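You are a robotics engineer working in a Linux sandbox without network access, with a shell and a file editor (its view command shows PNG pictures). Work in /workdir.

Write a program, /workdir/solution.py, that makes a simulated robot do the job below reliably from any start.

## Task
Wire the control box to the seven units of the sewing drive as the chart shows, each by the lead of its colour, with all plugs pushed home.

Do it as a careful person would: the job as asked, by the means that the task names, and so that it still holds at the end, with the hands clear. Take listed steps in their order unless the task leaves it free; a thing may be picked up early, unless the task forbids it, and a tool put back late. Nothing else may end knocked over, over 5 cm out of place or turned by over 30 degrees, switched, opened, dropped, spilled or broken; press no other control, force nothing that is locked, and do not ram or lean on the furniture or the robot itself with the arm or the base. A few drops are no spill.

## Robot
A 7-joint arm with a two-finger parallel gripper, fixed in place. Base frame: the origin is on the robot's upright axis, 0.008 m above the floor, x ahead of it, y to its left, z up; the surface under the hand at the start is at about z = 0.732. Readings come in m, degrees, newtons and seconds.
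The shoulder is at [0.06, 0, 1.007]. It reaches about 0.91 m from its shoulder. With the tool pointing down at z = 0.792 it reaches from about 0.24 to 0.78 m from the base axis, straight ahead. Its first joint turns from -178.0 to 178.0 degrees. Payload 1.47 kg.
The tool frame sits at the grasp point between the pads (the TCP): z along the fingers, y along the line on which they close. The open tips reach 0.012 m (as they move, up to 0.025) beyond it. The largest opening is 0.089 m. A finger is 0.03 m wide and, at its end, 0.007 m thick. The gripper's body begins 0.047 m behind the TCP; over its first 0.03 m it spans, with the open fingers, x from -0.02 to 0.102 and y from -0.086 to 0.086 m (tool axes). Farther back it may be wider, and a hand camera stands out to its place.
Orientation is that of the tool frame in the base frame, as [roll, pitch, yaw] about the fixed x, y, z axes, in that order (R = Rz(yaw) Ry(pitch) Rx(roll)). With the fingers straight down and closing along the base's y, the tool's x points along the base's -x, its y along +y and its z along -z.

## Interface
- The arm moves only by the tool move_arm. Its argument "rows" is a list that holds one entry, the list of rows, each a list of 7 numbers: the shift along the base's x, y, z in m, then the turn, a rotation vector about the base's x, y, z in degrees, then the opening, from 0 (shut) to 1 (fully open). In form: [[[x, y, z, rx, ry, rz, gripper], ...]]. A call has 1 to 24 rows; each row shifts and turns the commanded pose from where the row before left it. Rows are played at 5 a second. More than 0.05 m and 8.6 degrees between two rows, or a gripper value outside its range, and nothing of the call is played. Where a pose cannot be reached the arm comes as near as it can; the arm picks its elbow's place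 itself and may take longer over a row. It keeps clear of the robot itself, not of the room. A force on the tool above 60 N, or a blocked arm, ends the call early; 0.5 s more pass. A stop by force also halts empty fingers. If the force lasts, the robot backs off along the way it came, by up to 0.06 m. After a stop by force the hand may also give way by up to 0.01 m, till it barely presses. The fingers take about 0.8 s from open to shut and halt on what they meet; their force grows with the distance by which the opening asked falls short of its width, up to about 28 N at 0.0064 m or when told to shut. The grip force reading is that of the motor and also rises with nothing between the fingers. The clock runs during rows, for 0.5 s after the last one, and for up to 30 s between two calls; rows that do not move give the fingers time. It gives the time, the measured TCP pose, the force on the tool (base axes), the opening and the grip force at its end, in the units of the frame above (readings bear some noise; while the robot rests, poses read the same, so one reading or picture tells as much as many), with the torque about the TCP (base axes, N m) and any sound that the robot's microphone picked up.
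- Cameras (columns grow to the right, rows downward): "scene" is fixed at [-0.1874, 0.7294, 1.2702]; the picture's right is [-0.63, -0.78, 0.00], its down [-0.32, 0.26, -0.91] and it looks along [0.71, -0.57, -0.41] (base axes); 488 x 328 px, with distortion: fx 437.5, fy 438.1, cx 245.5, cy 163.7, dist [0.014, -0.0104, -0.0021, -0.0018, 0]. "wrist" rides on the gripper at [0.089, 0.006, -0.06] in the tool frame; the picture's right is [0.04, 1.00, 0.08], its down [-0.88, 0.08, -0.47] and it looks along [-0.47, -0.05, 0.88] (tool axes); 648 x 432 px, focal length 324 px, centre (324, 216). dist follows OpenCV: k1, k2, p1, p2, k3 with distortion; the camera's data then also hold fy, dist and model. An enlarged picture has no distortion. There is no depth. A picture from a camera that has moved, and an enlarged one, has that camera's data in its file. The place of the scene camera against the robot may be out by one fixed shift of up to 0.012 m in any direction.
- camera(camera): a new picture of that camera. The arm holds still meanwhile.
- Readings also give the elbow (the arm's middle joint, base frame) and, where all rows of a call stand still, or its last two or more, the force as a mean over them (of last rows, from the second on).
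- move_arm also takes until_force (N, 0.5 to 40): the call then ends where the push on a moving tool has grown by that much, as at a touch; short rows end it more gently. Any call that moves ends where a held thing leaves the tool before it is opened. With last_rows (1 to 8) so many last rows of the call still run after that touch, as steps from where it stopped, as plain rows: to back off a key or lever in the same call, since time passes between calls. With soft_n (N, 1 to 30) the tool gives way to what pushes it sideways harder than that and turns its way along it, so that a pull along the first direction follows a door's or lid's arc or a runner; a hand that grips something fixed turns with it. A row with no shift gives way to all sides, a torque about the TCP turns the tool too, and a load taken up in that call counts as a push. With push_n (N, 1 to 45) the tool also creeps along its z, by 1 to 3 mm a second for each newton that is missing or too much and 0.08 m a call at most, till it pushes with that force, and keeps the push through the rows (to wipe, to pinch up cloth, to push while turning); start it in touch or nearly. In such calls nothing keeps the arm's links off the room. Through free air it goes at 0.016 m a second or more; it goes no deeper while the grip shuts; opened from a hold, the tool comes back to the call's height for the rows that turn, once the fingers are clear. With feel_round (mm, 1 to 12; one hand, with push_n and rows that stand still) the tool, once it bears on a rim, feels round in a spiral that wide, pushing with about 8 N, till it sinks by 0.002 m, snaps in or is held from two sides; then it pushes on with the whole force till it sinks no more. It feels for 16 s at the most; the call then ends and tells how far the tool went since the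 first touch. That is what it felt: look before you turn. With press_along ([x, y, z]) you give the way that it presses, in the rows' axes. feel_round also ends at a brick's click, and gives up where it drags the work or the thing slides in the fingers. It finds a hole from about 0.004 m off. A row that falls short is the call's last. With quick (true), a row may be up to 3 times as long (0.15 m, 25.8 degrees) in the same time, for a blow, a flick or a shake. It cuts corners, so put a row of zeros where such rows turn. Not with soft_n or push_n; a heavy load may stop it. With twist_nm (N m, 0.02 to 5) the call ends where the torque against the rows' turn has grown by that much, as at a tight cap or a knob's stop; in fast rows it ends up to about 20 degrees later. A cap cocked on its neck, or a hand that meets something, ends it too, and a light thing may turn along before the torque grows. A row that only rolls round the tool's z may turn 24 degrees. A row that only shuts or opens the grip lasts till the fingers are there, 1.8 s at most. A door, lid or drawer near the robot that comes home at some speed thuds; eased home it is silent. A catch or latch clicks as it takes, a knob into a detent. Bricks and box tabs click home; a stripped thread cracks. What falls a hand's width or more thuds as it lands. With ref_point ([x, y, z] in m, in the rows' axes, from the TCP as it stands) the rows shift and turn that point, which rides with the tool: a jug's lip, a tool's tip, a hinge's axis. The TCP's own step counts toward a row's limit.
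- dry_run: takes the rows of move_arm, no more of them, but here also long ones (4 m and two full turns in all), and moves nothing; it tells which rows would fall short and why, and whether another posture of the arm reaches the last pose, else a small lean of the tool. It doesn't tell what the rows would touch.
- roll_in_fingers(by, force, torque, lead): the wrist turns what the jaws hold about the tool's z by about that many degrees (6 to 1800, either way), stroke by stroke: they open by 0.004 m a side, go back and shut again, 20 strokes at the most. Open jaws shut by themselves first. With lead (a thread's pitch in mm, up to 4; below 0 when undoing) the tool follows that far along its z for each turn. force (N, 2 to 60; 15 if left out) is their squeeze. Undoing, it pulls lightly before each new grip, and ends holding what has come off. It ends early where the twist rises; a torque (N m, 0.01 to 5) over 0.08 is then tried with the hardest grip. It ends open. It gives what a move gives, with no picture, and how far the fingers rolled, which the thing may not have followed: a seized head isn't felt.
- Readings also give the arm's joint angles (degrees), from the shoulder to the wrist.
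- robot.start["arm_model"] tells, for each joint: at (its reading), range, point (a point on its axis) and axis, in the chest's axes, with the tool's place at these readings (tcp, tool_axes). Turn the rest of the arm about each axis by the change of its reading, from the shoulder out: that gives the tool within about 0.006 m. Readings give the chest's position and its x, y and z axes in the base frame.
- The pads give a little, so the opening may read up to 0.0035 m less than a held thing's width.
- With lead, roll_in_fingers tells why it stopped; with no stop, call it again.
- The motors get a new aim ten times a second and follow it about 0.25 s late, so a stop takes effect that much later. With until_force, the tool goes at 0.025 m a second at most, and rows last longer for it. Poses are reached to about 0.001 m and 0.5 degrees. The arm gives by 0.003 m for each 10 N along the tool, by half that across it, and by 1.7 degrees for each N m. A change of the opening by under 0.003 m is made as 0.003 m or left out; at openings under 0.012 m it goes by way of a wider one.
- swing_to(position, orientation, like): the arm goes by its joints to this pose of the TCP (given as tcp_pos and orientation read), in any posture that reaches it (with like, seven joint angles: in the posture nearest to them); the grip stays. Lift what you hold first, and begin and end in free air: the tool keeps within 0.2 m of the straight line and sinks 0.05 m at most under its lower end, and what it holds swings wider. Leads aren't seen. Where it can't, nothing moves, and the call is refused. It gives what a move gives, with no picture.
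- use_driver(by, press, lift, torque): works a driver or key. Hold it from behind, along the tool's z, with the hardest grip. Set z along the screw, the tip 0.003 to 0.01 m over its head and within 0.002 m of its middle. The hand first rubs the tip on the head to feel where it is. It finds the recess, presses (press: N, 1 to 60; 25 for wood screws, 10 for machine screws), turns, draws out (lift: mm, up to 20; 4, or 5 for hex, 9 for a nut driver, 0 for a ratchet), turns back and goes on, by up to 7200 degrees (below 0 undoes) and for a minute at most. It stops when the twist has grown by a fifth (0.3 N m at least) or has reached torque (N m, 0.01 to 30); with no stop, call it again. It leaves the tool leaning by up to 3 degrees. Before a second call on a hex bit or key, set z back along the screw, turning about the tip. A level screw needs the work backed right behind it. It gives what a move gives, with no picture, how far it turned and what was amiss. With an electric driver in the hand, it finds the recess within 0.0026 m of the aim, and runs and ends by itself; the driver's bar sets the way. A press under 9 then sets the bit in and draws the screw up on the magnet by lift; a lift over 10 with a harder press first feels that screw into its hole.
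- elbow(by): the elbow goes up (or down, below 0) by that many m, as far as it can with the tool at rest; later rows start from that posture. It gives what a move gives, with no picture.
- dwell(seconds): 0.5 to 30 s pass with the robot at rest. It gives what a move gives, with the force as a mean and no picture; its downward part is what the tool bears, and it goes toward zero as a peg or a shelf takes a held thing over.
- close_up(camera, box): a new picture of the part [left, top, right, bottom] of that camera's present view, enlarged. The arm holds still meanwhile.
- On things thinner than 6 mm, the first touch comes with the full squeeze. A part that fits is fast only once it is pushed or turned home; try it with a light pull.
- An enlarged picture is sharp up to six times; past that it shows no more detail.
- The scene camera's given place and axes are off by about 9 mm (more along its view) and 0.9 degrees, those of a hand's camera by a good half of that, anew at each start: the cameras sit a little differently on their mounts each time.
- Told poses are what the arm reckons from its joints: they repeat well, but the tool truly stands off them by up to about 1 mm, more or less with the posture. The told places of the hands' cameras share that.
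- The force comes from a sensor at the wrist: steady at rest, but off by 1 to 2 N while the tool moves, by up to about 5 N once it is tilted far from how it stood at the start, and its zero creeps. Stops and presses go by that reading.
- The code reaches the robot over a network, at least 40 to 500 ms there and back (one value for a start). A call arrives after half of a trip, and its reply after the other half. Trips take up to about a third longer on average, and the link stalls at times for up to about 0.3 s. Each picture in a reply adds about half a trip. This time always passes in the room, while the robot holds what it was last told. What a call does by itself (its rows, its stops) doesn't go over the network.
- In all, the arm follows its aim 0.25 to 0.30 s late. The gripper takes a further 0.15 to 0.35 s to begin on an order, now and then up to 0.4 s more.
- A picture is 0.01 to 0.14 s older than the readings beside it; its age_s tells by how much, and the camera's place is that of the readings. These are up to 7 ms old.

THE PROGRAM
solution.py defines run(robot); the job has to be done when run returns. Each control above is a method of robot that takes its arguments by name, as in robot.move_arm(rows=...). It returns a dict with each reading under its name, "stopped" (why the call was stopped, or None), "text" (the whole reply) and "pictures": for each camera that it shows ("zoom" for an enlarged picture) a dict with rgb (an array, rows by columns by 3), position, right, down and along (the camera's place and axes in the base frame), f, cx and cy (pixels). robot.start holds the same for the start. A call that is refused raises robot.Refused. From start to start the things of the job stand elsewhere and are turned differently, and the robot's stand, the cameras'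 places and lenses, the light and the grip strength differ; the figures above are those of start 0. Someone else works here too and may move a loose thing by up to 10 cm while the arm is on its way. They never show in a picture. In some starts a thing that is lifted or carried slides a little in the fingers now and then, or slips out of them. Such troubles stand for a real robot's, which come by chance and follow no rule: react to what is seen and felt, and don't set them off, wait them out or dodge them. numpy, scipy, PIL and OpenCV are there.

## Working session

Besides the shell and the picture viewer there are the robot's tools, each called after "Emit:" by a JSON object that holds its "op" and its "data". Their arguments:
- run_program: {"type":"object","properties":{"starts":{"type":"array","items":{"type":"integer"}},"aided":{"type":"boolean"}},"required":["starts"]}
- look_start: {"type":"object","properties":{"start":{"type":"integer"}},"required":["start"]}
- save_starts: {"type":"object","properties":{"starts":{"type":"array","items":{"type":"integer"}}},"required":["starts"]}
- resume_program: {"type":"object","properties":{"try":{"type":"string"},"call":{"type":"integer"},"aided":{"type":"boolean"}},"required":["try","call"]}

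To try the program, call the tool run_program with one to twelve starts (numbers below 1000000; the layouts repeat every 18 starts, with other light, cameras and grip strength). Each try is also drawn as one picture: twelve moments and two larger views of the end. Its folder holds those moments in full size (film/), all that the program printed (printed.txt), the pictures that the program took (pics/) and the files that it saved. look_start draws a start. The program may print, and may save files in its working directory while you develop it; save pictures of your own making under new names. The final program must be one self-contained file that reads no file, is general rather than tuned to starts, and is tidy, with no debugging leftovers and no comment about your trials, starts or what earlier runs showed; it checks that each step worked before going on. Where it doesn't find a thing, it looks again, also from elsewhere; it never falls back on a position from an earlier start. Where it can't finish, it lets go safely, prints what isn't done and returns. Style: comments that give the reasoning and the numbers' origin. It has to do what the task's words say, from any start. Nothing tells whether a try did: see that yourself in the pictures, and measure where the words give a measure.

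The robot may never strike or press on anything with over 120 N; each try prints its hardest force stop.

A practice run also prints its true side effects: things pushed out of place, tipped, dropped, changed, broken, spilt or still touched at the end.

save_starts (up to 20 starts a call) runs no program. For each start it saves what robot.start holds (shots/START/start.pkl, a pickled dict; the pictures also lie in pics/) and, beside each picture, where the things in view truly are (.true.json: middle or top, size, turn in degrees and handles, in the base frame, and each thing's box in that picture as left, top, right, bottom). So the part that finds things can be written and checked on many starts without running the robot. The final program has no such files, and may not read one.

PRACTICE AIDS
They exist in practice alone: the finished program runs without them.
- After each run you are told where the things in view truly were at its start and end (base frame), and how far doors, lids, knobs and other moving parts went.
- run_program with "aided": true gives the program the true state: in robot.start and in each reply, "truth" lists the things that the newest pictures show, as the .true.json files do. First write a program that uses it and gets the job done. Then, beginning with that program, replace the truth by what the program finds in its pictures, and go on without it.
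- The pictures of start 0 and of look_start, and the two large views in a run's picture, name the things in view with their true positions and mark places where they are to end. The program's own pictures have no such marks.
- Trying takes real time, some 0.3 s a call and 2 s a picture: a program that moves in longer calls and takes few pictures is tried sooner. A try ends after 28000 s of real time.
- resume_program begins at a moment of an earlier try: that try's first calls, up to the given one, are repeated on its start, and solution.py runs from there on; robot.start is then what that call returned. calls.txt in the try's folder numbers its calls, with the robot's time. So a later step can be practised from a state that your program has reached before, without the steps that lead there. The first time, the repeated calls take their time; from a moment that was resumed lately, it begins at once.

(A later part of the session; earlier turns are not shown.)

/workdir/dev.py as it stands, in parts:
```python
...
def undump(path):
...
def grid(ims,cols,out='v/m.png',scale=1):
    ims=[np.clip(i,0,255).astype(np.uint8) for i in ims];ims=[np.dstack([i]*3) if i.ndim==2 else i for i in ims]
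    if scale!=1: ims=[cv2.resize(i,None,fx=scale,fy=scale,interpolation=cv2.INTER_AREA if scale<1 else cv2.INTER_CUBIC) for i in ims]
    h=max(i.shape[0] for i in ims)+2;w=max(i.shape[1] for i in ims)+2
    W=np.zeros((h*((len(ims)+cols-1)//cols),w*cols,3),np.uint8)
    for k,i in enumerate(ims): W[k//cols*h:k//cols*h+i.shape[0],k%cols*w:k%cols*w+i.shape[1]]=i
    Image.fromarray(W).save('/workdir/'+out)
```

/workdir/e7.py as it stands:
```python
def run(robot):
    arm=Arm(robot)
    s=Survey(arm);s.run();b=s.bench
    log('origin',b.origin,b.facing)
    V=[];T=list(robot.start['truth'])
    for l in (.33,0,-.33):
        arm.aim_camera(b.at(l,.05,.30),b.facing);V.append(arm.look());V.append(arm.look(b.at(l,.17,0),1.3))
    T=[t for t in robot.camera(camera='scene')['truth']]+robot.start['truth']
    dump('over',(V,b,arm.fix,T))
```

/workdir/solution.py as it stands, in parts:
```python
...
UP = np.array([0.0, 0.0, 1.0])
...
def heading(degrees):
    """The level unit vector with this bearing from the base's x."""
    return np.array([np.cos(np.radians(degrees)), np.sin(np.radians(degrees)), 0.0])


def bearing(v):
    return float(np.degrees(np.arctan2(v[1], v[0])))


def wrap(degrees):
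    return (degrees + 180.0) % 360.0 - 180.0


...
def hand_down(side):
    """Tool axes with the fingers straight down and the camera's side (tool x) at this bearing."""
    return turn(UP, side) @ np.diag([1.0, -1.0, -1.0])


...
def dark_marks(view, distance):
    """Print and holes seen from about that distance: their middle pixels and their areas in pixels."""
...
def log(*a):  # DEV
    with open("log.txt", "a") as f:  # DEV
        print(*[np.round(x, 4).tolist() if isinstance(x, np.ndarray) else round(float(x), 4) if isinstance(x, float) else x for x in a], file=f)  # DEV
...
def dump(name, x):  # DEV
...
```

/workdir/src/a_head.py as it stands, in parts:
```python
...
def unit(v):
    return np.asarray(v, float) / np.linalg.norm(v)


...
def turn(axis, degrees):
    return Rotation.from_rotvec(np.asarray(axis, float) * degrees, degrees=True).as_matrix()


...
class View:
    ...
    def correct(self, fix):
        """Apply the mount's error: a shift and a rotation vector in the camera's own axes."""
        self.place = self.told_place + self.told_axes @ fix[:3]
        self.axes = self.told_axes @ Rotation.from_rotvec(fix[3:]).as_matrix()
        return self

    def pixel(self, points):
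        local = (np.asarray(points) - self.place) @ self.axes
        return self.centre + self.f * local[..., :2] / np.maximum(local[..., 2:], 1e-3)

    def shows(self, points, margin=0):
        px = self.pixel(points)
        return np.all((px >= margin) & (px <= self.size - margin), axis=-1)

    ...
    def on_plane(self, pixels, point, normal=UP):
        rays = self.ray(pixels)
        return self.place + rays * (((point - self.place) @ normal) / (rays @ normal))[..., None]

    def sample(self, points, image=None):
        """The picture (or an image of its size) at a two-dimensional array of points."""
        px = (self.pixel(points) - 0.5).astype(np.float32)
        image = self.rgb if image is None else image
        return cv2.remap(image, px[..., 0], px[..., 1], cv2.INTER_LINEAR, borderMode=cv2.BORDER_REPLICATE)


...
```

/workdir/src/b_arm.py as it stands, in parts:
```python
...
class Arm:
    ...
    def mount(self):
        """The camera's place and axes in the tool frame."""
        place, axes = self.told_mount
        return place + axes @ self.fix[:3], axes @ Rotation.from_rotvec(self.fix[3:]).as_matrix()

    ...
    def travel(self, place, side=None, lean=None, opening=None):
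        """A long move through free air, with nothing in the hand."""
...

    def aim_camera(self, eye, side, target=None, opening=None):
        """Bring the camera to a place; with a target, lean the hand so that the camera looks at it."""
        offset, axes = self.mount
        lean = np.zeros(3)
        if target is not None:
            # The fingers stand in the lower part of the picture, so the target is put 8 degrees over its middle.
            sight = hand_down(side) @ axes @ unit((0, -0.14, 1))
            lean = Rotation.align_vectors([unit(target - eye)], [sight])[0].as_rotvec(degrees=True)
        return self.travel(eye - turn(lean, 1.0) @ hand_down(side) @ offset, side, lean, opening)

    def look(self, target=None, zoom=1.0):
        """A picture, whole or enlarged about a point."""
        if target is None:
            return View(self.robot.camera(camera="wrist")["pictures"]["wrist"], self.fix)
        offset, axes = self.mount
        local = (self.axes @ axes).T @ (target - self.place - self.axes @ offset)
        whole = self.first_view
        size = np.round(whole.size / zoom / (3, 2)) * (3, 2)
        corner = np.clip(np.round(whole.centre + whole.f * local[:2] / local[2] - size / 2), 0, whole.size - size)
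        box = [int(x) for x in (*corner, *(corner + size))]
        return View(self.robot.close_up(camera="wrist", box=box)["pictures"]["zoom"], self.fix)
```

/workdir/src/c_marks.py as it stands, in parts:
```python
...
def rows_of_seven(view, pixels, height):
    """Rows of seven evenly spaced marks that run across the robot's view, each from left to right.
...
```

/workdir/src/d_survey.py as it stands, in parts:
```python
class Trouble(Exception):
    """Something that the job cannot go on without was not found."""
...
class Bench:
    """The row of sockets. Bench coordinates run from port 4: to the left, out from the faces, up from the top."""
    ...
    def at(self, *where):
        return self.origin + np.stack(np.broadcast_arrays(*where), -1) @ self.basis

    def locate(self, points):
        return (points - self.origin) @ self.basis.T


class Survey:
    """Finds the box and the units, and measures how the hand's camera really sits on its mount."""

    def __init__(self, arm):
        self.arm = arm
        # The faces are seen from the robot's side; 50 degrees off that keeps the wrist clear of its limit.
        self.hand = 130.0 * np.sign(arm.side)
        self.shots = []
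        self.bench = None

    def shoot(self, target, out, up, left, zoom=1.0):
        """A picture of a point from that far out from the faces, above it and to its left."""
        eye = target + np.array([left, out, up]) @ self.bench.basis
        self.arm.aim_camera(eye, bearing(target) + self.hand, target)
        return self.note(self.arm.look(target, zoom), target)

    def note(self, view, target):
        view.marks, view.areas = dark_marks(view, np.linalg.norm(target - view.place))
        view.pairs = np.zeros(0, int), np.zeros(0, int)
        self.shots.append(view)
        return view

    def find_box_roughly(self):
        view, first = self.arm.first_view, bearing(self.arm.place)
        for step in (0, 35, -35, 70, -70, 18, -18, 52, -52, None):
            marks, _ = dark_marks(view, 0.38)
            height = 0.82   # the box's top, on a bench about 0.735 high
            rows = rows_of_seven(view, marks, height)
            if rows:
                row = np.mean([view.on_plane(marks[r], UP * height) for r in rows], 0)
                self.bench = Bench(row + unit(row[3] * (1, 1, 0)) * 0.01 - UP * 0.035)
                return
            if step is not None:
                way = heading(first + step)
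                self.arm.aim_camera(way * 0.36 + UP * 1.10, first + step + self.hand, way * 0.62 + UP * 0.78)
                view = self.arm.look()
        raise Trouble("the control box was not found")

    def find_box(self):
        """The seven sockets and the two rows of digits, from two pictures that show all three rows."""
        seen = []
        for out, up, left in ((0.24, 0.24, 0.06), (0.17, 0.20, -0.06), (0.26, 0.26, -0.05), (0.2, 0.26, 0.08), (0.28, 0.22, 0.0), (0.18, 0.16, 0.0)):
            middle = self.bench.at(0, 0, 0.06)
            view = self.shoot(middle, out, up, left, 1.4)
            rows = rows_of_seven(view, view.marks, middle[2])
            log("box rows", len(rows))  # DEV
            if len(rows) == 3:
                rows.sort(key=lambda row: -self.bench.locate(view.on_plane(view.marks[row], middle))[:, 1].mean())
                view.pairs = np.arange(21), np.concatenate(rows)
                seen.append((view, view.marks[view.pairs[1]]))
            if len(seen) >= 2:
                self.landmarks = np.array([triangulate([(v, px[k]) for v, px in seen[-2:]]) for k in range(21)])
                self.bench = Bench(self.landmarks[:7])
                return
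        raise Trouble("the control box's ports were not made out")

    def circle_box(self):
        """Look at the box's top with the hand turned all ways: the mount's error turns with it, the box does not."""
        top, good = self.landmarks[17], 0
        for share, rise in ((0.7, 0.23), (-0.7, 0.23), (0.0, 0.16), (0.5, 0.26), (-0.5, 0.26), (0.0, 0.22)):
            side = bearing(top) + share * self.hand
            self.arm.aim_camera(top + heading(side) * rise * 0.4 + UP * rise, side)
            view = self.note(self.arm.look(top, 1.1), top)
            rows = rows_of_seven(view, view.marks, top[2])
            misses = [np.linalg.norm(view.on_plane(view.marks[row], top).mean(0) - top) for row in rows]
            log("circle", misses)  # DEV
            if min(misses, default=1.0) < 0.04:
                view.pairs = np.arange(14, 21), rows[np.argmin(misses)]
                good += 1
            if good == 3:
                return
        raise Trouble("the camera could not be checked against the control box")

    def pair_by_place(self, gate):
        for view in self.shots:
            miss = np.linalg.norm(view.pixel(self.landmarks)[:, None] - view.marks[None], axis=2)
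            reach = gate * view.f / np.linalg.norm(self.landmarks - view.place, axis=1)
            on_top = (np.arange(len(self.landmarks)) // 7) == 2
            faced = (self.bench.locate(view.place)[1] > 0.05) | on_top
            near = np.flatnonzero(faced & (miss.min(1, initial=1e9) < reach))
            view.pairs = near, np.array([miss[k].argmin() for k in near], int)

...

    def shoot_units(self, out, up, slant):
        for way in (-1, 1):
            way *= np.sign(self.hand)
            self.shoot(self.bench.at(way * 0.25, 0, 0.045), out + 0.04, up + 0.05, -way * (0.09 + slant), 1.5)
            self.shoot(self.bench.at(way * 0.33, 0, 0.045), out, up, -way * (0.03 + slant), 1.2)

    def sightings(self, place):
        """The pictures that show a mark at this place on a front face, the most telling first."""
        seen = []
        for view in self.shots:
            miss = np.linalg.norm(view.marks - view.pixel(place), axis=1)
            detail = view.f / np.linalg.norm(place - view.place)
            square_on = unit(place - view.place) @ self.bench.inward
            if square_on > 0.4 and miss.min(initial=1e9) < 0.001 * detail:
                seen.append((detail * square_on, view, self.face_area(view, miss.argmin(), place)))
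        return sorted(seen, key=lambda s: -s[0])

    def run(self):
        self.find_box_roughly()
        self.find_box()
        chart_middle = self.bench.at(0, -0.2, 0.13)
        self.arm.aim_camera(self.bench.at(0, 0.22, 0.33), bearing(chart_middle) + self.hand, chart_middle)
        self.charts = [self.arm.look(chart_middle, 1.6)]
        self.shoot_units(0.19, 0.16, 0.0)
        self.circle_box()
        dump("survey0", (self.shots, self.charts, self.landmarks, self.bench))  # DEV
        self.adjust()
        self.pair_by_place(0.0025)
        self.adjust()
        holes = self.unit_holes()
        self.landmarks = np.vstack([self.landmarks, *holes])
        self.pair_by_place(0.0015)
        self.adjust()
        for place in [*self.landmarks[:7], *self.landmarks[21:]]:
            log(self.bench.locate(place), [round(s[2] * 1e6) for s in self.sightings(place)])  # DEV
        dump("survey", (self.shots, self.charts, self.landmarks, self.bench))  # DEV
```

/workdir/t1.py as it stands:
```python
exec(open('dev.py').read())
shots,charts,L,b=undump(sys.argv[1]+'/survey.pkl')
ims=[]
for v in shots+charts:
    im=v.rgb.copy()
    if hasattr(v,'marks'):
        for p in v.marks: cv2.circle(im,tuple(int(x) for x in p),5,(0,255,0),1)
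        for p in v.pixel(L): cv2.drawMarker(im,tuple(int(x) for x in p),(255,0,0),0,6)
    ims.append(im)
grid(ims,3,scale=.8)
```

```bash
cd /workdir && cat > t5.py <<'E'
exec(open('dev.py').read())
out,L,b,model=undump('runs/012_start16/post.pkl')
shots,charts,L0,b0=undump('runs/011_start16/survey0.pkl')
mid=b.at(0,0,.06)
for i,v in enumerate(out):
    rows=rows_of_seven(v,v.marks,mid[2])
    rows.sort(key=lambda row: -b.locate(v.on_plane(v.marks[row], mid))[:, 1].mean())
    v.pairs=np.arange(21),np.concatenate(rows)
for i,j in {0:[-84, -52, 87, 114, 22, 55, 149],1:[20, 8, -19, 116, -9, 37, 149],8:[-5, 29, 4, 83, -2, 68, 1],9:[0, 36, -6, 56, 4, 88, 62],11:[-4, 34, 3, 66, -2, 80, 0]}.items(): shots[i].joints=j
V=[out[i] for i in (0,4,5,6,8,9,10,12,13,14)]+[shots[i] for i in (0,1,8,9,11)]
def axes(j):
    R=np.eye(3);t=np.zeros(3);A=[];P=[]
    for k in range(7):
        a=np.array(model['axis'][k]);p=np.array(model['point'][k])
        A.append(R@a);P.append(R@p+t+[0,0,1.007])
        r=turn(unit(a),j[k]-model['at'][k]);t=R@(p-r@p)+t;R=R@r
    return np.array(A),np.array(P)
for v in V: v.A,v.P=axes(v.joints)
def pose(v,x):
    v.correct(x[:6]);w=x[6:13,None]*v.A
    v.place=v.place+np.cross(w,v.place-v.P).sum(0);v.axes=Rotation.from_rotvec(w.sum(0)).as_matrix()@v.axes
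def res(x):
    P=x[13:].reshape(-1,3);r=[]
    for v in V:
        pose(v,x);p=P[v.pairs[0]];r.append((v.pixel(p)-v.marks[v.pairs[1]])/v.f*np.linalg.norm(p-v.place,axis=1)[:,None]*1e3)
    return r
f=least_squares(lambda x:np.concatenate([np.vstack(res(x)).ravel()/.2,x[:6]/.01,x[6:13]/np.radians(.15)]),np.concatenate([np.zeros(13),L.ravel()]),x_scale=1e-3)
print(f.x[:6]*1e3,np.degrees(f.x[6:13]))
for r in res(f.x): print(np.round(r.mean(0),2),np.round(r.std(0),2))
B=Bench(f.x[13:34].reshape(-1,3));print(B.origin,B.locate(f.x[13:].reshape(-1,3))[[0,3,6,7,10,13,14,17,20]])
for v in V: print(np.cross(f.x[6:13,None]*v.A,v.told_place-v.P).sum(0)*1e3,np.degrees((f.x[6:13,None]*v.A).sum(0)))
E
python t5.py
```

```text
[ 9.3494  6.9349 -6.2977  9.7157  5.7204 -4.1047] [-0.0044  0.1073 -0.1908  0.089  -0.0528  0.0007  0.0249]
[-0.02  0.16] [0.06 0.02]
[-0.1  -0.02] [0.03 0.05]
[-0.09  0.07] [0.04 0.05]
[ 0.14 -0.21] [0.04 0.05]
[-0.1   0.06] [0.03 0.08]
[ 0.07 -0.02] [0.04 0.04]
[ 0.07 -0.2 ] [0.04 0.05]
[-0.03  0.05] [0.08 0.05]
[0.09 0.06] [0.02 0.06]
[-0.03  0.02] [0.03 0.04]
[-0.02 -0.01] [0.04 0.04]
[ 0.01 -0.01] [0.07 0.07]
[-0.06 -0.03] [0.07 0.04]
[0.13 0.01] [0.05 0.04]
[-0.01  0.19] [0.05 0.04]
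[ 0.6708 -0.0049  0.7478] [[ 0.1024 -0.0001  0.0443]
 [ 0.     -0.      0.0445]
 [-0.1023 -0.0001  0.0446]
 [ 0.1017 -0.      0.0683]
 [-0.0003 -0.      0.0681]
 [-0.1022  0.      0.0694]
 [ 0.1017 -0.0185  0.0826]
 [-0.0004 -0.018   0.0827]
 [-0.1021 -0.0196  0.0828]]
[-0.0879 -1.6189 -1.4916] [-0.0636  0.1926 -0.196 ]
[ 0.0458 -1.6357 -1.6506] [-0.0221  0.1956 -0.1831]
[ 0.0218 -1.5262 -1.7298] [-0.0869  0.1836 -0.1724]
[ 0.0402 -1.7561 -1.0559] [ 0.0606  0.1503 -0.1945]
[-0.8719 -1.5409 -1.5502] [ 0.0627  0.1779 -0.1858]
[-0.8132 -1.3743 -1.6115] [-0.0228  0.2055 -0.1682]
[-0.9099 -1.6103 -1.2802] [ 0.0953  0.1373 -0.1936]
[-0.6446 -1.5757 -1.3924] [ 0.0074  0.1919 -0.1965]
[-0.6392 -1.4881 -1.1532] [-0.0995  0.1782 -0.1913]
[-0.6958 -1.6389 -0.9644] [ 0.0715  0.1255 -0.2015]
[-0.2944 -1.5507  0.8882] [ 0.0788 -0.0825 -0.201 ]
[-0.646  -1.7533 -1.2931] [-0.0991  0.1785 -0.1915]
[-0.4612 -2.2091 -2.1719] [-0.1294  0.2052 -0.1734]
[-0.3854 -1.9161 -1.7152] [-0.157   0.2013 -0.1874]
[-0.2174 -2.1135 -2.2188] [-0.1485  0.2051 -0.1757]
```

```bash
cd /workdir
python - <<'E'
p='src/b_arm.py';s=open(p).read()
a=s.index("    def aim_camera(");b=s.index("    def look(")
s=s[:a]+'''    def place_camera(self, eye, side, opening=None):
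        """Bring the camera to a place, with the fingers straight down."""
        return self.travel(eye - hand_down(side) @ self.mount[0], side, np.zeros(3), opening)

    def aim_camera(self, target, distance, twist, pitch=None):
        """Look at a point from that distance, with the wrist turned by `twist` from the arm's own plane.

        With a pitch, the hand leans in that plane till the camera looks that far forward of straight down.
        A sideways lean would swing the elbow out, where the told poses are several times less exact.
        """
        offset, axes = self.mount
        sight = axes @ unit((0, -0.1, 1))   # a little over the picture's middle, away from the fingers
        level = hand_down(twist) @ sight
        tilt = 0.0 if pitch is None else pitch - np.degrees(np.arctan2(level[0], -level[2]))
        place = target
        for _ in range(4):
            side, lean = bearing(place) + twist, heading(bearing(place) - 90) * tilt
            place = target - turn(lean, 1.0) @ hand_down(side) @ (offset + sight * distance)
        return self.travel(place, side, lean)

'''+s[b:]
open(p,'w').write(s)
p='src/d_survey.py';s=open(p).read()
a=s.index("class Survey:");b=s.index("    def pair_by_place(")
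s=s[:a]+'''class Survey:
    """Finds the box and the units, and measures how the hand's camera really sits on its mount."""

    def __init__(self, arm):
        self.arm = arm
        # The faces are seen with the camera on the robot's side of the hand, which is the wrist's limit
        # either way round. The survey starts near the nearer limit and ends near the other.
        self.way = float(np.sign(wrap(arm.side - bearing(arm.place)) if abs(arm.side - bearing(arm.place)) < 170 else arm.side - bearing(arm.place)))
        self.shots, self.charts = [], []
        self.bench = self.landmarks = None

    def shoot(self, target, distance, twist, pitch, zoom):
        self.arm.aim_camera(target, distance, twist, pitch)
        view = self.arm.look(target, zoom)
        view.marks, view.areas = dark_marks(view, np.linalg.norm(target - view.place))
        view.pairs = np.zeros(0, int), np.zeros(0, int)
        self.shots.append(view)
        return view

    def find_box_roughly(self):
        view, first = self.arm.first_view, bearing(self.arm.place)
        height = 0.81   # of the digits, on a bench about 0.735 high
        for step in (0, 35, -35, 70, -70, 18, -18, 52, -52, None):
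            marks, _ = dark_marks(view, 0.38)
            rows = rows_of_seven(view, marks, height)
            if rows:
                row = np.mean([view.on_plane(marks[r], UP * height) for r in rows], 0)
                self.bench = Bench(row - UP * 0.025)
                return
            if step is not None:
                self.arm.aim_camera(heading(first + step) * 0.64 + UP * 0.78, 0.42, self.way * 160, 40)
                view = self.arm.look()
        raise Trouble("the control box was not found")

    def face_box(self, way, wanted):
        """Pictures that show the sockets and both rows of digits. Far and near ones together give the scale."""
        for distance, twist, pitch in ((0.36, 160, 45), (0.24, 160, 48), (0.3, 145, 40), (0.27, 165, 52), (0.38, 140, 50), (0.32, 165, 38)):
            middle = self.bench.at(0, 0, 0.06)
            view = self.shoot(middle, distance, way * twist, pitch, distance / 0.22)
            rows = rows_of_seven(view, view.marks, middle[2])
            rows.sort(key=lambda row: -self.bench.locate(view.on_plane(view.marks[row], middle))[:, 1].mean())
            log("box rows", len(rows))  # DEV
            if len(rows) == 3:
                view.pairs = np.arange(21), np.concatenate(rows)
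                if self.landmarks is None:
                    # First guess: the three rows at their usual heights over the bench.
                    self.landmarks = np.vstack([view.on_plane(view.marks[row], self.bench.at(0, 0, up)) for row, up in zip(rows, (0.0445, 0.068, 0.083))])
                    self.bench = Bench(self.landmarks[:7])
                wanted -= 1
                if wanted == 0:
                    return
        raise Trouble("the control box's ports were not made out")

    def circle_box(self):
        """Look at the box's top with the hand turned all ways: the mount's error turns with it, the box does not."""
        top, wanted = self.landmarks[17], 3
        for twist, distance in ((70, 0.28), (0, 0.17), (-70, 0.28), (-45, 0.3), (0, 0.24), (45, 0.3)):
            view = self.shoot(top - heading(bearing(top) + self.way * twist) * abs(twist) * -4e-4, distance, self.way * twist, None, 1.05)
            rows = rows_of_seven(view, view.marks, top[2])
            misses = [np.linalg.norm(view.on_plane(view.marks[row], top).mean(0) - top) for row in rows]
            log("circle", np.array(misses))  # DEV
            if min(misses, default=1.0) < 0.045:
                view.pairs = np.arange(14, 21), rows[np.argmin(misses)]
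                wanted -= 1
                if wanted == 0:
                    return
        raise Trouble("the camera could not be checked against the control box")

'''+s[b:]
a=s.index("    def shoot_units(");b=s.index("    def sightings(")
s=s[:a]+'''    def shoot_units(self, way, pitch=46):
        """Two pictures of the units on one side of the box (1 for the left, -1 for the right)."""
        for left, distance, zoom, more in ((0.27, 0.33, 1.35, -4), (0.31, 0.25, 1.05, 4)):
            target = self.bench.at(way * left, 0, 0.045)
            # The camera's tilt, turned sideways, makes up for the angle between the arm and the faces.
            aslant = np.clip(way * wrap(bearing(target) - self.bench.facing), 15, 45)
            self.shoot(target, distance, way * (180 - aslant), pitch + more, zoom)

    def shoot_chart(self, way, distance=0.42, pitch=52):
        middle = self.bench.at(0, -0.2, 0.13)
        self.arm.aim_camera(middle, distance, way * 160, pitch)
        self.charts.append(self.arm.look(middle, distance / 0.3))

'''+s[b:]
a=s.index("        self.find_box()\n");b=s.index('        dump("survey0"')
s=s[:a]+'''        self.face_box(self.way, 2)
        self.shoot_chart(self.way)
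        self.shoot_units(self.way)
        self.circle_box()
        self.face_box(-self.way, 1)
        self.shoot_units(-self.way)
'''+s[b:]
s=s.replace("top - heading(bearing(top) + self.way * twist) * abs(twist) * -4e-4","top + heading(bearing(top) + self.way * twist) * abs(twist) * 4e-4")
s=s.replace("self.way = float(np.sign(wrap(arm.side - bearing(arm.place)) if abs(arm.side - bearing(arm.place)) < 170 else arm.side - bearing(arm.place)))","self.way = 1 if arm.side > bearing(arm.place) else -1")
open(p,'w').write(s)
E
sed -i 's/arm.aim_camera(b.at(l,.05,.30),b.facing)/arm.place_camera(b.at(l,.05,.30),b.facing)/' e7.py
cat src/*.py e7.py > solution.py
```

```text
(no output)
```

Emit:
{"op": "run_program", "data": {"starts": [16,1,2], "aided": true}}

```text
start 16: the program ran to its end; ended at 63 s after 43 calls; force stops 0; side effects: none; picture: runs/013_start16/film.png
truly, at the start (base frame, m): blue lead middle [0.516, 0.164, 0.752]; blue plug middle [0.558, 0.417, 0.755], turned -9.0 degrees; blue plug middle [0.465, -0.089, 0.755], turned 169.0 degrees; green lead middle [0.545, -0.027, 0.752]; green plug middle [0.585, 0.225, 0.755], turned -14.0 degrees; green plug middle [0.579, -0.265, 0.755], turned -140.0 degrees; yellow lead middle [0.505, 0.15, 0.753]; yellow plug middle [0.597, 0.387, 0.755], turned -6.0 degrees; yellow plug middle [0.4, -0.084, 0.755], turned 147.0 degrees; red lead middle [0.542, -0.091, 0.754]; red plug middle [0.552, 0.158, 0.755], turned -8.0 degrees; red plug middle [0.446, -0.311, 0.755], turned 136.0 degrees; white lead middle [0.367, -0.142, 0.752]; white plug middle [0.393, 0.1, 0.755], turned -29.0 degrees; white plug middle [0.422, -0.388, 0.755], turned -170.0 degrees; orange lead middle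 [0.604, 0.1, 0.752]
truly, at the end (base frame, m): blue lead middle [0.516, 0.164, 0.752]; blue plug middle [0.558, 0.417, 0.755], turned -9.0 degrees; blue plug middle [0.465, -0.089, 0.755], turned 169.0 degrees; green lead middle [0.545, -0.027, 0.752]; green plug middle [0.585, 0.225, 0.755], turned -14.0 degrees; green plug middle [0.579, -0.265, 0.755], turned -140.0 degrees; yellow lead middle [0.505, 0.15, 0.753]; yellow plug middle [0.597, 0.387, 0.755], turned -6.0 degrees; yellow plug middle [0.4, -0.084, 0.755], turned 147.0 degrees; red lead middle [0.542, -0.091, 0.754]; red plug middle [0.552, 0.158, 0.755], turned -8.0 degrees; red plug middle [0.446, -0.311, 0.755], turned 136.0 degrees; white lead middle [0.367, -0.142, 0.752]; white plug middle [0.393, 0.1, 0.755], turned -29.0 degrees; white plug middle [0.422, -0.388, 0.755], turned -170.0 degrees; orange lead middle [0.604, 0.1, 0.752]

start 1: the program ran to its end; ended at 71 s after 44 calls; force stops 0; side effects: none; picture: runs/013_start1/film.png
truly, at the start (base frame, m): blue lead middle [0.409, 0.346, 0.742]; blue plug middle [0.485, 0.586, 0.744], turned -36.0 degrees; blue plug middle [0.427, 0.105, 0.744], turned -151.0 degrees; green lead middle [0.555, 0.265, 0.741]; green plug middle [0.579, 0.5, 0.744], turned 25.0 degrees; green plug middle [0.514, 0.023, 0.744], turned -176.0 degrees; yellow lead middle [0.358, 0.337, 0.742]; yellow plug middle [0.328, 0.574, 0.744], turned 48.0 degrees; yellow plug middle [0.309, 0.087, 0.745], turned 162.0 degrees; red lead middle [0.516, 0.172, 0.742]; red plug middle [0.578, 0.393, 0.744], turned -39.0 degrees; red plug middle [0.531, -0.063, 0.744], turned 147.0 degrees; white lead middle [0.33, 0.233, 0.741];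 white plug middle [0.328, 0.488, 0.744], turned 0.0 degrees; white plug middle [0.329, -0.022, 0.744], turned -180.0 degrees; orange lead middle [0.429, 0.265, 0.743]
truly, at the end (base frame, m): blue lead middle [0.409, 0.346, 0.742]; blue plug middle [0.485, 0.586, 0.744], turned -36.0 degrees; blue plug middle [0.427, 0.105, 0.744], turned -151.0 degrees; green lead middle [0.555, 0.265, 0.741]; green plug middle [0.579, 0.5, 0.744], turned 25.0 degrees; green plug middle [0.514, 0.023, 0.744], turned -176.0 degrees; yellow lead middle [0.358, 0.337, 0.742]; yellow plug middle [0.328, 0.574, 0.744], turned 48.0 degrees; yellow plug middle [0.309, 0.087, 0.745], turned 162.0 degrees; red lead middle [0.516, 0.172, 0.742]; red plug middle [0.578, 0.393, 0.744], turned -39.0 degrees; red plug middle [0.531, -0.063, 0.744], turned 147.0 degrees; white lead middle [0.33, 0.233, 0.741]; white plug middle [0.328, 0.488, 0.744], turned 0.0 degrees; white plug middle [0.329, -0.022, 0.744], turned -180.0 degrees; orange lead middle [0.429, 0.265, 0.743]

start 2: the program ran to its end; ended at 46 s after 37 calls; force stops 0; side effects: none; picture: runs/013_start2/film.png
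truly, at the start (base frame, m): blue lead middle [0.511, 0.142, 0.751]; blue plug middle [0.478, 0.387, 0.754], turned 29.0 degrees; blue plug middle [0.51, -0.109, 0.754], turned 169.0 degrees; green lead middle [0.6, -0.077, 0.753]; green plug middle [0.658, 0.169, 0.754], turned -30.0 degrees; green plug middle [0.549, -0.325, 0.754], turned 154.0 degrees; yellow lead middle [0.426, 0.058, 0.751]; yellow plug middle [0.455, 0.313, 0.754], turned -10.0 degrees; yellow plug middle [0.36, -0.188, 0.754], turned 154.0 degrees; red lead middle [0.503, -0.123, 0.751]; red plug middle [0.477, 0.122, 0.754], turned 23.0 degrees; red plug middle [0.456, -0.368, 0.754], turned -174.0 degrees; white lead middle [0.383, -0.001, 0.751]; white plug middle [0.43, 0.246, 0.754], turned -4.0 degrees; white plug middle [0.334, -0.25, 0.754], turned 174.0 degrees; orange lead middle [0.581, -0.004, 0.751]
truly, at the end (base frame, m): blue lead middle [0.511, 0.142, 0.751]; blue plug middle [0.478, 0.387, 0.754], turned 29.0 degrees; blue plug middle [0.51, -0.109, 0.754], turned 169.0 degrees; green lead middle [0.6, -0.077, 0.753]; green plug middle [0.658, 0.169, 0.754], turned -30.0 degrees; green plug middle [0.549, -0.325, 0.754], turned 154.0 degrees; yellow lead middle [0.426, 0.058, 0.751]; yellow plug middle [0.455, 0.313, 0.754], turned -10.0 degrees; yellow plug middle [0.36, -0.188, 0.754], turned 154.0 degrees; red lead middle [0.503, -0.123, 0.751]; red plug middle [0.477, 0.122, 0.754], turned 23.0 degrees; red plug middle [0.456, -0.368, 0.754], turned -174.0 degrees; white lead middle [0.383, -0.001, 0.751]; white plug middle [0.43, 0.246, 0.754], turned -4.0 degrees; white plug middle [0.334, -0.25, 0.754], turned 174.0 degrees; orange lead middle [0.581, -0.004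, 0.751]
```

```bash
cd /workdir && for s in 16 1 2; do grep -v '^    ' runs/013_start$s/log.txt; done;  grep '^    ' runs/013_start1/log.txt | cut -c1-170; python t1.py runs/013_start16
```

```text
box rows 3
box rows 3
circle [0.0148]
circle [0.0235]
circle [0.0253]
box rows 3
adjust [21, 21, 0, 0, 7, 7, 7, 21, 0, 0] [10.0037, 7.023, -7.0935, 8.7688, 4.0824, -6.123] 0.5802
adjust [21, 21, 7, 3, 7, 7, 7, 21, 6, 1] [10.0332, 7.6641, -8.0356, 9.2121, 3.8719, -4.6379] 0.7096
adjust [24, 24, 11, 7, 7, 7, 7, 23, 9, 4] [9.9921, 7.6429, -8.0448, 8.9515, 3.9591, -4.5229] 0.7045
[0.1027, 0.0002, 0.0445] [103, 101, 102, 99, 104]
[0.0685, 0.0, 0.0442] [14, 13, 13, 13]
[0.0343, -0.0001, 0.0443] [14, 14, 13]
[0.0, -0.0002, 0.0444] [29, 29, 29]
[-0.0343, -0.0001, 0.0445] [28, 28, 28, 29]
[-0.0686, 0.0, 0.0447] [29, 29, 29, 28]
[-0.1028, 0.0002, 0.0448] [102, 102, 102, 100, 103]
[0.3744, 0.0028, 0.0475] [101, 103]
[0.2707, -0.0003, 0.0438] [13, 12, 14, 16]
[0.1854, -0.0001, 0.0442] [14, 14, 14, 14, 15]
[-0.1853, 0.0003, 0.0451] [30, 31, 30, 32, 30]
[-0.2654, -0.0016, 0.0433] [29, 29]
[-0.3415, -0.0026, 0.0426] [30, 29]
[-0.4224, -0.002, 0.0433] [107, 106]
origin [0.6723, -0.0029, 0.7503] -5.0671
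box rows 3
box rows 4
box rows 4
box rows 3
circle [0.0205]
circle []
circle [0.0255]
circle [0.0274]
box rows 3
adjust [21, 0, 0, 21, 0, 0, 7, 0, 7, 7, 21, 0, 0] [0.6, 4.8338, 2.402, -2.2009, 8.7567, -6.726] 0.5142
adjust [21, 21, 21, 21, 6, 0, 7, 6, 7, 7, 21, 13, 0] [0.4414, 4.8748, 3.907, -2.2221, 9.3189, -9.3044] 0.7317
adjust [24, 24, 23, 24, 9, 3, 7, 6, 7, 7, 24, 17, 13] [0.4989, 4.7861, 3.9306, -2.6178, 9.1561, -9.6234] 0.756
[0.101, -0.0001, 0.0443] [101, 95, 97, 95, 95, 90]
[0.0674, -0.0001, 0.0443] [13, 13, 13, 13, 13, 13]
[0.0335, 0.0002, 0.0445] [13, 13, 13, 12, 12, 16]
[-0.0001, 0.0001, 0.0446] [27, 27, 27, 28, 28, 27]
[-0.0337, 0.0, 0.0446] [28, 28, 28, 29, 29, 27, 29]
[-0.0673, -0.0, 0.0446] [28, 29, 29, 28, 29, 28, 28]
[-0.1009, -0.0001, 0.0446] [102, 102, 101, 101, 102, 99, 104]
[0.3746, 0.0005, 0.0448] [99, 101]
[0.27, 0.0002, 0.0445] [14, 13, 15, 17, 15]
[0.1851, 0.0, 0.0443] [14, 13, 14, 13, 14, 15, 18]
[-0.185, -0.0002, 0.0444] [30, 31, 31, 29, 30, 29]
[-0.2652, 0.0003, 0.0451] [27, 27]
[-0.34, 0.0004, 0.0453] [28, 28]
[-0.4196, 0.0008, 0.0457] [103, 103]
origin [0.601, 0.2581, 0.7347] -6.4467
box rows 3
box rows 3
circle [0.0164]
circle [0.0205]
circle [0.0197]
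box rows 3
adjust [21, 21, 0, 0, 7, 7, 7, 21, 0, 0] [1.1199, -3.359, 4.6019, 6.4871, -2.0812, 14.7143] 0.9593
adjust [21, 21, 4, 0, 7, 7, 7, 21, 3, 0] [1.1678, -3.2569, 4.3, 6.2381, -2.3129, 15.77] 0.9419
adjust [23, 23, 7, 3, 7, 7, 7, 23, 7, 4] [1.2075, -3.2563, 4.223, 5.9961, -2.4184, 15.7252] 0.8903
[0.103, -0.0, 0.0443] [102, 100, 104, 98]
[0.0686, -0.0001, 0.0441] [13, 13, 13, 13]
[0.0342, 0.0003, 0.0447] [13, 13, 13]
[-0.0, 0.0, 0.0446] [28, 28, 28]
[-0.0343, -0.0, 0.0446] [28, 27, 28]
[-0.0686, -0.0002, 0.0445] [28, 28, 29]
[-0.1028, -0.0, 0.0447] [105, 104, 103, 103]
[0.3745, 0.001, 0.0443] [108, 109]
[0.2698, 0.0008, 0.0443] [16, 15]
[0.1849, 0.0002, 0.0442] [16, 15, 16, 16, 15]
[-0.1848, -0.0004, 0.0443] [30, 30, 29, 31, 31]
[-0.2646, -0.0001, 0.0445] [31, 31]
[-0.3391, 0.0002, 0.0449] [30, 30]
[-0.4187, 0.0001, 0.0447] [105, 106]
origin [0.6634, 0.0093, 0.7456] -5.3237
    mv 1.8 [0.4346, 0.2187, 1.0261] [171.8, 21.1, -174.7] F [0.5, -0.1, -0.5] w 0.0889 [37, -25, -5, 139, -6, 43, -152]   
    mv 4.5 [0.5208, 0.2321, 0.9387] [170.8, 24.2, -177.8] F [0.3, -0.1, -0.2] w 0.0889 [36, -3, -9, 136, -5, 22, -153]   
    mv 7.0 [0.4931, 0.2352, 0.9896] [167.5, 16.9, 168.6] F [0.2, 0.1, -0.5] w 0.0889 [35, -10, -6, 131, -4, 38, -139]   
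    mv 9.6 [0.4904, 0.2221, 0.9524] [171.7, 27.9, -172.7] F [-0.1, -0.2, -0.4] w 0.0889 [36, -12, -9, 144, -9, 19, -155]   
    mv 12.5 [0.5668, 0.1936, 1.1139] [168.6, 28.0, 176.1] F [-0.2, -0.5, -0.6] w 0.0889 [34, -10, -12, 115, -5, 45, -155]   
    mv 16.0 [0.5055, 0.4649, 0.9893] [161.5, 18.1, 174.6] F [0.3, -0.4, -0.4] w 0.0889 [45, 16, 2, 102, -5, 36, -128]   
    mv 18.4 [0.5505, 0.5068, 0.9213] [155.0, 23.1, 172.3] F [0.3, 0.4, -0.1] w 0.0889 [47, 29, -1, 99, -5, 18, -127]   
    mv 23.6 [0.6062, 0.2993, 1.0137] [179.7, -0.2, 96.3] F [-0.2, 0.0, -0.6] w 0.0889 [37, 31, -13, 67, 7, 82, -71]   
    mv 27.5 [0.5802, 0.2346, 0.9137] [180.0, 0.1, 22.0] F [0.2, -0.4, 0.0] w 0.0889 [47, 24, -26, 97, 12, 62, -6]   
    mv 31.4 [0.6249, 0.2073, 1.0137] [-179.9, -0.1, -51.7] F [0.1, -0.2, -0.3] w 0.0889 [48, 31, -40, 74, 19, 81, 61]   
    swing 33.4 [0.6259, 0.207, 1.0148] [179.9, 0.0, -51.8] F [0.1, -0.2, -0.5] w 0.0889 [19, 26, 1, 74, 0, 80, 72]   
    mv 34.5 [0.6258, 0.2071, 1.0146] [179.9, 0.0, -51.8] F [0.1, -0.3, -0.4] w 0.0889 [19, 26, 1, 74, 0, 80, 72]   
    mv 37.2 [0.6398, 0.2209, 1.0326] [179.9, 0.0, -26.0] F [0.1, -0.1, -0.5] w 0.0889 [18, 31, 5, 63, -2, 85, 48]   
    mv 42.7 [0.454, 0.1881, 1.0258] [-172.2, 20.3, -135.9] F [0.2, -0.2, -0.3] w 0.0889 [18, -24, 7, 138, 3, 44, 161]   
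    mv 45.8 [0.4397, -0.0131, 0.9966] [-175.0, 17.4, -165.7] F [0.1, 0.2, -0.5] w 0.0889 [2, -32, -4, 147, -3, 47, 167]   
    mv 48.2 [0.4683, -0.0427, 0.9282] [-172.8, 25.0, -168.6] F [-0.1, 0.0, -0.4] w 0.0889 [-4, -23, -3, 157, -2, 20, 165]   
    mv 55.0 [0.4969, 0.5035, 0.9647] [-178.3, -3.5, -31.8] F [0.2, -0.1, -0.6] w 0.0889 [35, 43, 28, 60, -22, 80, 91]   
    mv 56.6 [0.4987, 0.5416, 0.9674] [-179.3, -2.2, -22.1] F [-0.2, -0.1, -0.6] w 0.0889 [47, 62, 25, 22, -24, 96, 78]   {'out of reach, approached as far as the arm can'
    mv 57.9 [0.498, 0.5424, 0.9673] [-179.3, -2.3, -21.3] F [-0.1, -0.1, -0.5] w 0.0889 [47, 64, 25, 20, -24, 96, 77]   {'out of reach, approached as far as the arm can':
    mv 62.2 [0.4643, 0.2741, 0.9718] [179.9, -0.2, -6.7] F [0.0, -0.3, -0.4] w 0.0889 [0, 4, 35, 112, -3, 64, 43]   
    swing 63.9 [0.4645, 0.2746, 0.972] [179.9, -0.2, -6.7] F [0.0, 0.2, -0.5] w 0.0889 [32, 4, 2, 112, 0, 64, 41]   
    mv 65.0 [0.4646, 0.2742, 0.9718] [179.9, -0.2, -6.7] F [-0.2, 0.1, -0.5] w 0.0889 [32, 4, 2, 112, 0, 64, 41]   
    mv 69.2 [0.4272, -0.0535, 0.9712] [179.9, -0.2, -6.8] F [0.1, -0.3, -0.2] w 0.0889 [15, -21, -21, 136, -8, 64, 6]   
```

View /workdir/v/m.png

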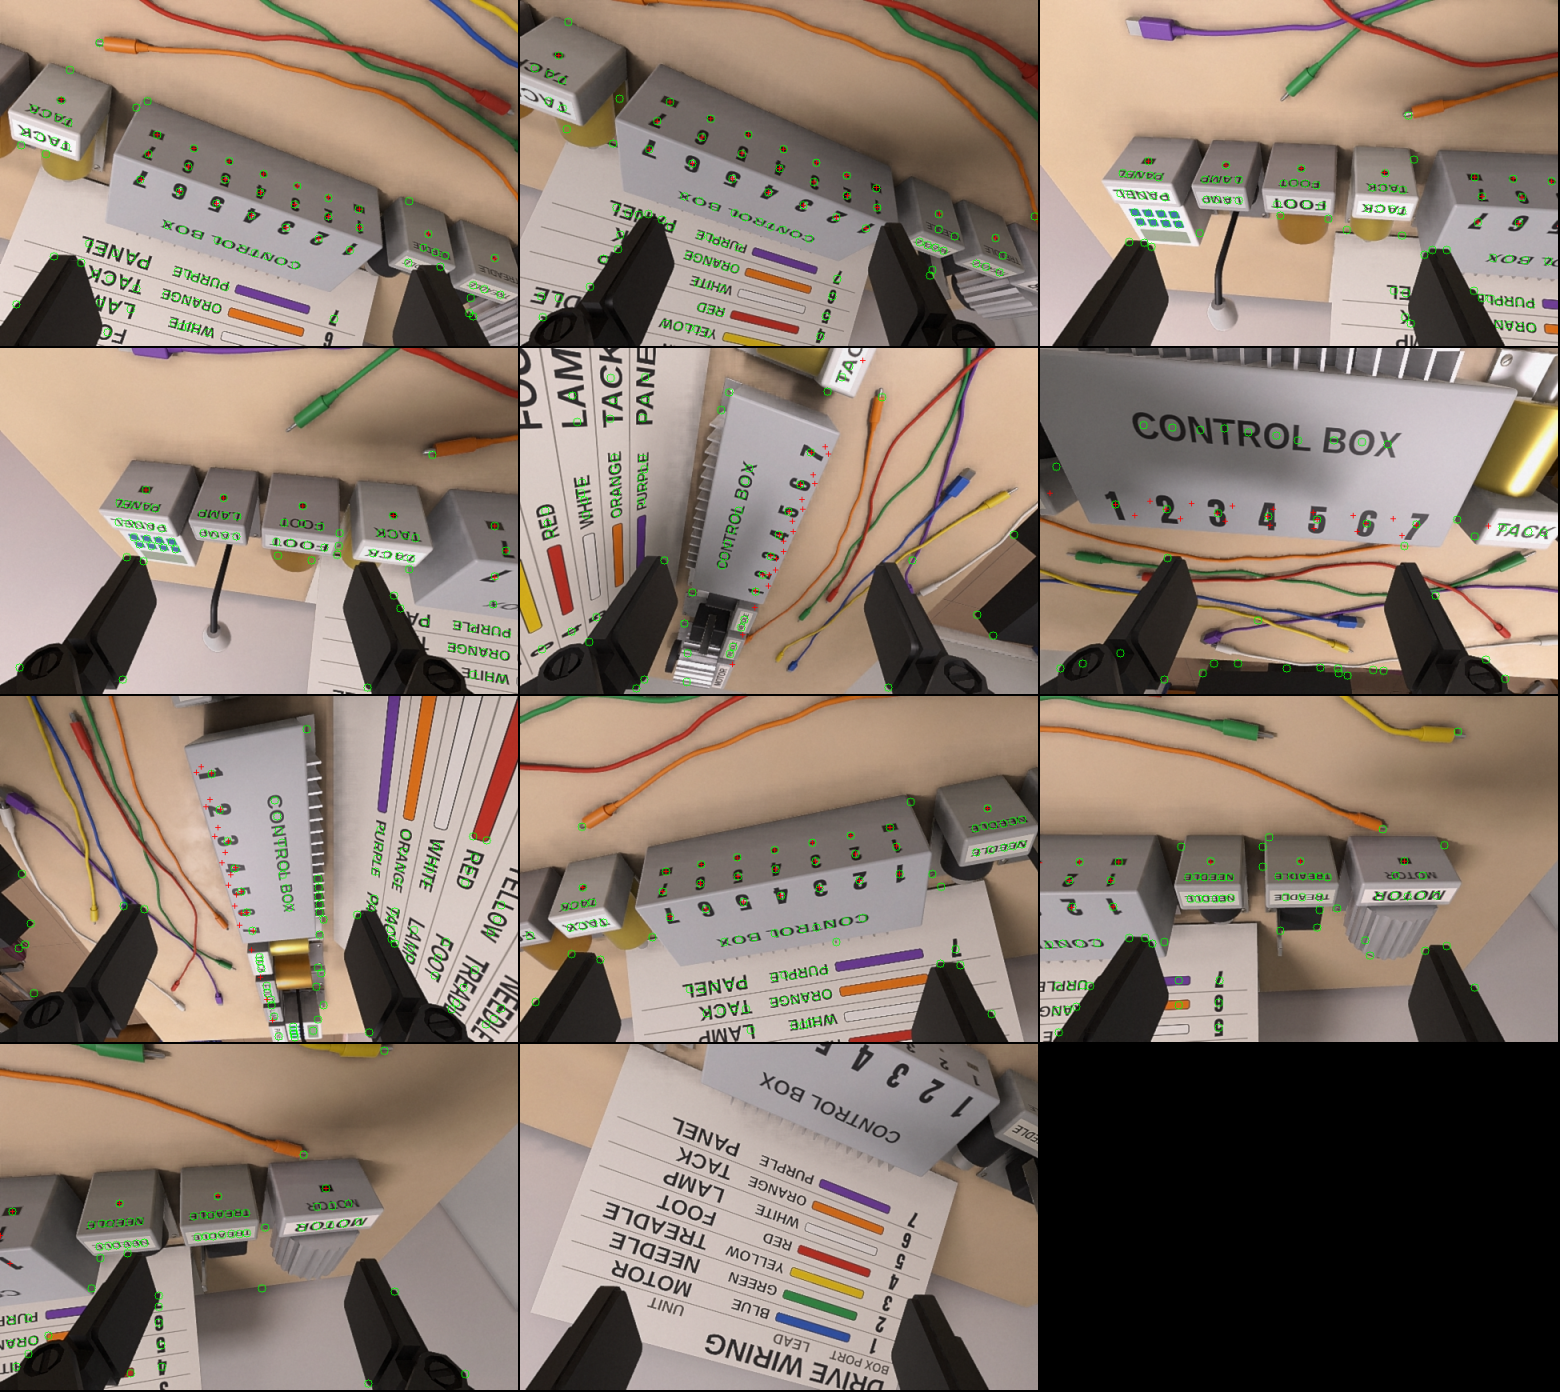

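```bash
cd /workdir && cat > t6.py <<'E'
exec(open('dev.py').read())
ims=[]
for d in sys.argv[1:]:
    shots,charts,L,b=undump(d+'/survey.pkl')
    l=np.arange(.46,-.46,-.0005);u=np.arange(.1,-.015,-.0005)
    P=b.at(l[None],0,u[:,None])
    fr=[v for v in shots if b.locate(v.place)[1]>.1]
    best=np.zeros(P.shape[:2]);im=np.zeros(P.shape)
    for v in fr:
        q=v.shows(P,5)*v.f/np.linalg.norm(P-v.place,axis=2)**2*((P-v.place)@b.inward)*(v.pixel(P)[...,1]<330)
        m=q>best;im[m]=v.sample(P)[m];best=np.maximum(q,best)
    im[200,::4]=(255,0,0)
    ims.append(im)
grid(ims,1)
E
python t6.py runs/013_start16 runs/013_start1 runs/013_start2 runs/011_start3 runs/011_start7
```

```text
(no output)
```

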